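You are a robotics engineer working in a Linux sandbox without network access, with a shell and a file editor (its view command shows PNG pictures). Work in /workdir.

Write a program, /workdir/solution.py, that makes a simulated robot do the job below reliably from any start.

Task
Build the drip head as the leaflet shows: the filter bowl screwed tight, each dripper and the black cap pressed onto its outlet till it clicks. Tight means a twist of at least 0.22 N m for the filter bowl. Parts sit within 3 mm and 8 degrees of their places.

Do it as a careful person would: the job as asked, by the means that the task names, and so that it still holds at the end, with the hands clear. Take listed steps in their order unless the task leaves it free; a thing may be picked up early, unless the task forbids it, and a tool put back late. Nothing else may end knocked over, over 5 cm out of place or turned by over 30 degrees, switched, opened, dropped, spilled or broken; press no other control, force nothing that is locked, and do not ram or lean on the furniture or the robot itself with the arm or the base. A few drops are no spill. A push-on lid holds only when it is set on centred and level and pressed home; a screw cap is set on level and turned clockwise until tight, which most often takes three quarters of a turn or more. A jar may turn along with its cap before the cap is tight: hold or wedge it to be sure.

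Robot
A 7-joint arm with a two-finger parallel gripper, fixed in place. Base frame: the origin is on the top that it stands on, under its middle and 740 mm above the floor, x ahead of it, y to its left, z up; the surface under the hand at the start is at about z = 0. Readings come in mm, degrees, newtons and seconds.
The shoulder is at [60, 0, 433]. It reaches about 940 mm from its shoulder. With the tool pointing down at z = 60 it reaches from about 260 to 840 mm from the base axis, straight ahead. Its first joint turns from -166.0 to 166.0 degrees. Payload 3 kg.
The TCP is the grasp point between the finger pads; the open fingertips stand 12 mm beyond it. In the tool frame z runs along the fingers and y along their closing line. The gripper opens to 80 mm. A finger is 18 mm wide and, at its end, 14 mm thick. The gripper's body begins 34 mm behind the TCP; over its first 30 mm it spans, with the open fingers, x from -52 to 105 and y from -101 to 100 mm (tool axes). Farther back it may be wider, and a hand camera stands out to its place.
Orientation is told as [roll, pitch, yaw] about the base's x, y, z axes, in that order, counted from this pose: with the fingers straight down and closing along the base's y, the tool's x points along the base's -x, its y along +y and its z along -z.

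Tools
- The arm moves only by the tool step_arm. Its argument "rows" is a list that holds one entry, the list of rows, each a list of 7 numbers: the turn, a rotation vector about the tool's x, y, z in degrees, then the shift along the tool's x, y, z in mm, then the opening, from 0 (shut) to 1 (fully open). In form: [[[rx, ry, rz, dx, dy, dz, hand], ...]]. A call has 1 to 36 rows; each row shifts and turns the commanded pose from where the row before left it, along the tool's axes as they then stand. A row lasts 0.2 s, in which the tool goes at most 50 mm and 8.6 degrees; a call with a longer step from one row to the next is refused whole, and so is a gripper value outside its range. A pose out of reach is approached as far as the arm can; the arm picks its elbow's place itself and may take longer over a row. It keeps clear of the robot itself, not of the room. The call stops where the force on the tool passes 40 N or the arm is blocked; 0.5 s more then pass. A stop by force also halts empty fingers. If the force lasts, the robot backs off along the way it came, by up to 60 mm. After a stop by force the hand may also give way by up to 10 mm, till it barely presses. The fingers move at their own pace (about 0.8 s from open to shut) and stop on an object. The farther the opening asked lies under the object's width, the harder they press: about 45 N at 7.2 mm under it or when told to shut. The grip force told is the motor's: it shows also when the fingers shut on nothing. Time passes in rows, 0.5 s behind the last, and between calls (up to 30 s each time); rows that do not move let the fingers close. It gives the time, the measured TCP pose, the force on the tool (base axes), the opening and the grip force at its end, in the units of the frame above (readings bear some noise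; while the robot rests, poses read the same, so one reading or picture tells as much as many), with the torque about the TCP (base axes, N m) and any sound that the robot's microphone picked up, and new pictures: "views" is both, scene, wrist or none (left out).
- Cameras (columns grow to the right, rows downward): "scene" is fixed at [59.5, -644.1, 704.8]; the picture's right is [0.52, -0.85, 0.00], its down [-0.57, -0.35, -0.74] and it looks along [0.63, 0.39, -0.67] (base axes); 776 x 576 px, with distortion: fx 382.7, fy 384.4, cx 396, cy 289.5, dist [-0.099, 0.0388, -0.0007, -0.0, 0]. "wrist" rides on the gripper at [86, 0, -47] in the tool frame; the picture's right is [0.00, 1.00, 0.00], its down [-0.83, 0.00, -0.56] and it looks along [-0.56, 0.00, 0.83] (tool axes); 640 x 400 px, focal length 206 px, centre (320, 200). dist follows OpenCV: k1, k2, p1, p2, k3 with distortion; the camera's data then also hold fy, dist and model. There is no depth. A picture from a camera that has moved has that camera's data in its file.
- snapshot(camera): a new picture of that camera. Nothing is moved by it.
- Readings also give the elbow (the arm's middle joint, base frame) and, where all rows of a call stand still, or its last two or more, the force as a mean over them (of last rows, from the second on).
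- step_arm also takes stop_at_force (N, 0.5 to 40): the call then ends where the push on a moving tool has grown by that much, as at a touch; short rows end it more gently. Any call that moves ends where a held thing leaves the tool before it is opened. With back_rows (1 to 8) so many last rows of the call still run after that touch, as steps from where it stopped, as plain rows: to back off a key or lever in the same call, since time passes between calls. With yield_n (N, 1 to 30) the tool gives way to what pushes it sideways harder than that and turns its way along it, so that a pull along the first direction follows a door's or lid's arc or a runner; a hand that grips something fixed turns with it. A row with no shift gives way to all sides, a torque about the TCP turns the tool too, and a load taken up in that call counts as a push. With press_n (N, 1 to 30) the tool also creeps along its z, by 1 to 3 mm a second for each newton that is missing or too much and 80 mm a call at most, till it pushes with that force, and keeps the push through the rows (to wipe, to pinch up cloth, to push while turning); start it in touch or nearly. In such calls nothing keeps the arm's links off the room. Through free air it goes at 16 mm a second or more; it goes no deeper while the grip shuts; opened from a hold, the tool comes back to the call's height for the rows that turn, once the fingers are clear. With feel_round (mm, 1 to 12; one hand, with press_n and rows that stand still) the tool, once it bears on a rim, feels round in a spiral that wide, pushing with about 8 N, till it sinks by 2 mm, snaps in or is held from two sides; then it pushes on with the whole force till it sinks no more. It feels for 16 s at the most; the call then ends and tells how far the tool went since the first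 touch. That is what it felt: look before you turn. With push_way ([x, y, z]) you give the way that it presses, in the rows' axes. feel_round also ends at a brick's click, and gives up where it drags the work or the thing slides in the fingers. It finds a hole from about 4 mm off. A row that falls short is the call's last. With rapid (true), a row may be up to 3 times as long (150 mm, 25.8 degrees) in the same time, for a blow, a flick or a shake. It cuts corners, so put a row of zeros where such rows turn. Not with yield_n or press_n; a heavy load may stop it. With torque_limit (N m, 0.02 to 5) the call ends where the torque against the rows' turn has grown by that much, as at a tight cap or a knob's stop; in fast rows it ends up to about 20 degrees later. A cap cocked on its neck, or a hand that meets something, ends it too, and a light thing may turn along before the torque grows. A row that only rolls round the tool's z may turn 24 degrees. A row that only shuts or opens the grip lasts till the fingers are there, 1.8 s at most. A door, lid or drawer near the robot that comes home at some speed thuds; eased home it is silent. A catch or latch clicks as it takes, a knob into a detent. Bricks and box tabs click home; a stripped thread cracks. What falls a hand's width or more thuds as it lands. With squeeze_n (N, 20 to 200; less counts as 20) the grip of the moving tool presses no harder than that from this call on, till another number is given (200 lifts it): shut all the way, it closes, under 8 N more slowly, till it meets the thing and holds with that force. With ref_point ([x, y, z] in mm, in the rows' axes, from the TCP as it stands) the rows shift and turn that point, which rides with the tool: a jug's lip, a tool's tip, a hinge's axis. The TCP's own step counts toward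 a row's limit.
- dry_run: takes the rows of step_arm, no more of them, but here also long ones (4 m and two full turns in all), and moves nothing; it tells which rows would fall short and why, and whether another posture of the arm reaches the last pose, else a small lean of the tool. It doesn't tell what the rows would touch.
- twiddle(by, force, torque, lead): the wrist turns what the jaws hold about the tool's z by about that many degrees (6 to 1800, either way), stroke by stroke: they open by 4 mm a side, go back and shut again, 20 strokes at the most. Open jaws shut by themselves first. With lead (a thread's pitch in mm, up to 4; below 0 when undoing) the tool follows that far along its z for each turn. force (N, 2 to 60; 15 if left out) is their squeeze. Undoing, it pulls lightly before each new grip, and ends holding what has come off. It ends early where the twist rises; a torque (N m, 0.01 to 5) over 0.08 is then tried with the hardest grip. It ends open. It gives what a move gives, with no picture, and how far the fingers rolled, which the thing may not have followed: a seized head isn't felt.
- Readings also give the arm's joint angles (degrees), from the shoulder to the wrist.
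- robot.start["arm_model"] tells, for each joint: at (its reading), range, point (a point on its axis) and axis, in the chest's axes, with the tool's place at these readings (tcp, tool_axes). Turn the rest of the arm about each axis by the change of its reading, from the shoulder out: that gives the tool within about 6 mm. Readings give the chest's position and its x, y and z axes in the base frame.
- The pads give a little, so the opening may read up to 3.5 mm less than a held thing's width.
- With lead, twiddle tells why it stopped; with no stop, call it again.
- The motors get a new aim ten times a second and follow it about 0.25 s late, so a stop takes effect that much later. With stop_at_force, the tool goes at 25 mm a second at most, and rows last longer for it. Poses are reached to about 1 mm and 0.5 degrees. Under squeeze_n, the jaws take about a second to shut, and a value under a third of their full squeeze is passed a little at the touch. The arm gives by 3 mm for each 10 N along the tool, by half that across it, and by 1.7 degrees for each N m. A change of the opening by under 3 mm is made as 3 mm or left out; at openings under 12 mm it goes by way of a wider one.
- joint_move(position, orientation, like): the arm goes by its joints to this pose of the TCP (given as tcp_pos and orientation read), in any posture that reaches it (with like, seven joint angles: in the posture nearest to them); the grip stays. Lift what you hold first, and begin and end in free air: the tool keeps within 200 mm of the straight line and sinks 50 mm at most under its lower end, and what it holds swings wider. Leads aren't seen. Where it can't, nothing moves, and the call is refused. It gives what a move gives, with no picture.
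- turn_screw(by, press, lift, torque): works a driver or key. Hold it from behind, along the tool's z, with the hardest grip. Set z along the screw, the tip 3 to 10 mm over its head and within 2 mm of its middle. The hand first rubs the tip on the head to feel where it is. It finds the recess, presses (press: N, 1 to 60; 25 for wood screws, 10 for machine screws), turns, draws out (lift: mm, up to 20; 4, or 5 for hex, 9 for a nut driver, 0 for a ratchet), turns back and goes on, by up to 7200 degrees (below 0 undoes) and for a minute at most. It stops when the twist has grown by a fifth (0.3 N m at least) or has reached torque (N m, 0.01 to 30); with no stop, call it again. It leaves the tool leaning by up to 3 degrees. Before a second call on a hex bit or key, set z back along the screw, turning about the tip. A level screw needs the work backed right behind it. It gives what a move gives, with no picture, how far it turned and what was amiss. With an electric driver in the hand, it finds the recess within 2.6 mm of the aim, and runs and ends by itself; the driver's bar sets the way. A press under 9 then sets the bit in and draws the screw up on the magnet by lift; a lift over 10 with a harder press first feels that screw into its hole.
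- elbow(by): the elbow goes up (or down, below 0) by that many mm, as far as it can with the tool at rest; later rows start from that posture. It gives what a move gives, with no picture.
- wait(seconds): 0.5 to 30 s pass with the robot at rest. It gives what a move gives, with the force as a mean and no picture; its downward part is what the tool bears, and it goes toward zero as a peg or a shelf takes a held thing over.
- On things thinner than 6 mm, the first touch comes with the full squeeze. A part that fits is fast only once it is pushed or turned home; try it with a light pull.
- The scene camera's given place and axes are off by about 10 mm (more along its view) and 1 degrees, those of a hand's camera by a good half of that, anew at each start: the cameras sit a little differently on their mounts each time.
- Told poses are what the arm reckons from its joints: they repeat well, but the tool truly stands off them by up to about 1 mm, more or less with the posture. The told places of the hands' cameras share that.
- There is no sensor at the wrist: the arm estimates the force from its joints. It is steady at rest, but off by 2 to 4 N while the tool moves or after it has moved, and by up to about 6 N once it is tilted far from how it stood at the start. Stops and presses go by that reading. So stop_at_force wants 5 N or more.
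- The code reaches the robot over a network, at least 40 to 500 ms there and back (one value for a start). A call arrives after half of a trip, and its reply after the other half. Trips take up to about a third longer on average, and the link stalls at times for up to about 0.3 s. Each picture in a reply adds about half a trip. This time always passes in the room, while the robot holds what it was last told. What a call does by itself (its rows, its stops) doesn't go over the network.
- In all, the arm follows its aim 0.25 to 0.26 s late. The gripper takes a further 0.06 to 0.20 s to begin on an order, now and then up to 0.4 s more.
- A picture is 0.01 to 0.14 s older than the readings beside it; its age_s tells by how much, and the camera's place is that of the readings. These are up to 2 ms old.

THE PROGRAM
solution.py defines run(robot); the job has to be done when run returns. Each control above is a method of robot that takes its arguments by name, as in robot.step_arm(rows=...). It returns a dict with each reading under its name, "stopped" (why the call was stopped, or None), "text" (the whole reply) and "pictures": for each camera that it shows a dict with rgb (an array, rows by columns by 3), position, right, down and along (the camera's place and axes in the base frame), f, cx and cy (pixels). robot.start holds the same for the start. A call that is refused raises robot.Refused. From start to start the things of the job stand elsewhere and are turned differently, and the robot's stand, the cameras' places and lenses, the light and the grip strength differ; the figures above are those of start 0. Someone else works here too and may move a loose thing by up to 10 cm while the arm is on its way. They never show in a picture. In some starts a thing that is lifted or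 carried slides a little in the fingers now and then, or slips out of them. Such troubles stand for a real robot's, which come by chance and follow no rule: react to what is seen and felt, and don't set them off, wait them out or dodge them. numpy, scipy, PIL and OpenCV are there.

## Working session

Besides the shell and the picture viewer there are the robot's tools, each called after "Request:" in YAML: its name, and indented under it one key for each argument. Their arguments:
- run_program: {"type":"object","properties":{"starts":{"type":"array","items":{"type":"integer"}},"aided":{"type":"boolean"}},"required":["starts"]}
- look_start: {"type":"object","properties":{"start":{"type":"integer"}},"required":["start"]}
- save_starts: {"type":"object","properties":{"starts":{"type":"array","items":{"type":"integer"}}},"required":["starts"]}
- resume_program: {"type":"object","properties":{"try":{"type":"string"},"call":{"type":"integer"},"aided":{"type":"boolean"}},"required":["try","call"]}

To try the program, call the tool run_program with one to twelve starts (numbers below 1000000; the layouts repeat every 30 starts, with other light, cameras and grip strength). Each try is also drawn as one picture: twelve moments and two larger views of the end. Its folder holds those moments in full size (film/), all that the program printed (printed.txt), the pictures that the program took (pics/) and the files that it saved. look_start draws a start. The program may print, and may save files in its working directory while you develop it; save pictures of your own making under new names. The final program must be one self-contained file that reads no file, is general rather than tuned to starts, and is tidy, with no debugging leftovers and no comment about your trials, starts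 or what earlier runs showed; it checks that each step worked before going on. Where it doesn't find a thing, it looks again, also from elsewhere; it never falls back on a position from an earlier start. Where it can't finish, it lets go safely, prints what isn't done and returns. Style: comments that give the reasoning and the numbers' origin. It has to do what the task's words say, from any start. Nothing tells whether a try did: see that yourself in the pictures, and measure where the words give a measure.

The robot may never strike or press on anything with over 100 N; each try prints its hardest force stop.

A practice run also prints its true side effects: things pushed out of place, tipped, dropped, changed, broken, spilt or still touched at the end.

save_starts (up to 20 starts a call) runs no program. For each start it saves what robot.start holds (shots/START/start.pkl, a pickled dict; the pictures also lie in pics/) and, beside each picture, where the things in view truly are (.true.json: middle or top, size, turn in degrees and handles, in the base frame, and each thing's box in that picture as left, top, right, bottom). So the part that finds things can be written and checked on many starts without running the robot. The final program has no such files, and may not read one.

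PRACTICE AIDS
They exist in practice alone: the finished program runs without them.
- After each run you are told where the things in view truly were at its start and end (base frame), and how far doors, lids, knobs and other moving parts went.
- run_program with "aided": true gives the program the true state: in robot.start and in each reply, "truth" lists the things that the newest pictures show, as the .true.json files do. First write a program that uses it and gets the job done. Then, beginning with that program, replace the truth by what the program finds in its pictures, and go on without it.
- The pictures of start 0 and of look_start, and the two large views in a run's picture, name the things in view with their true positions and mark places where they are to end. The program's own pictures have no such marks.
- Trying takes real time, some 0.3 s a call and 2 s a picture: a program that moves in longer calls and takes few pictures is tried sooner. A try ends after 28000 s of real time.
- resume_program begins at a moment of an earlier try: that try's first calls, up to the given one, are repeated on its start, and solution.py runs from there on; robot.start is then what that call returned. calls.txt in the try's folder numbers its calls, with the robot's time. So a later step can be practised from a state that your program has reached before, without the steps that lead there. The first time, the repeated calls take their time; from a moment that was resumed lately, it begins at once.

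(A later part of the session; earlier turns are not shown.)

View /workdir/dev/a.png

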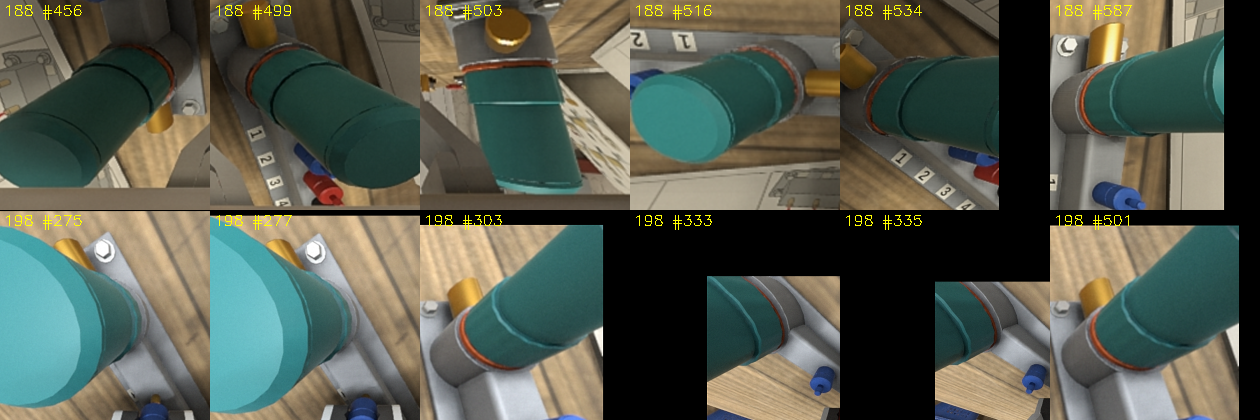

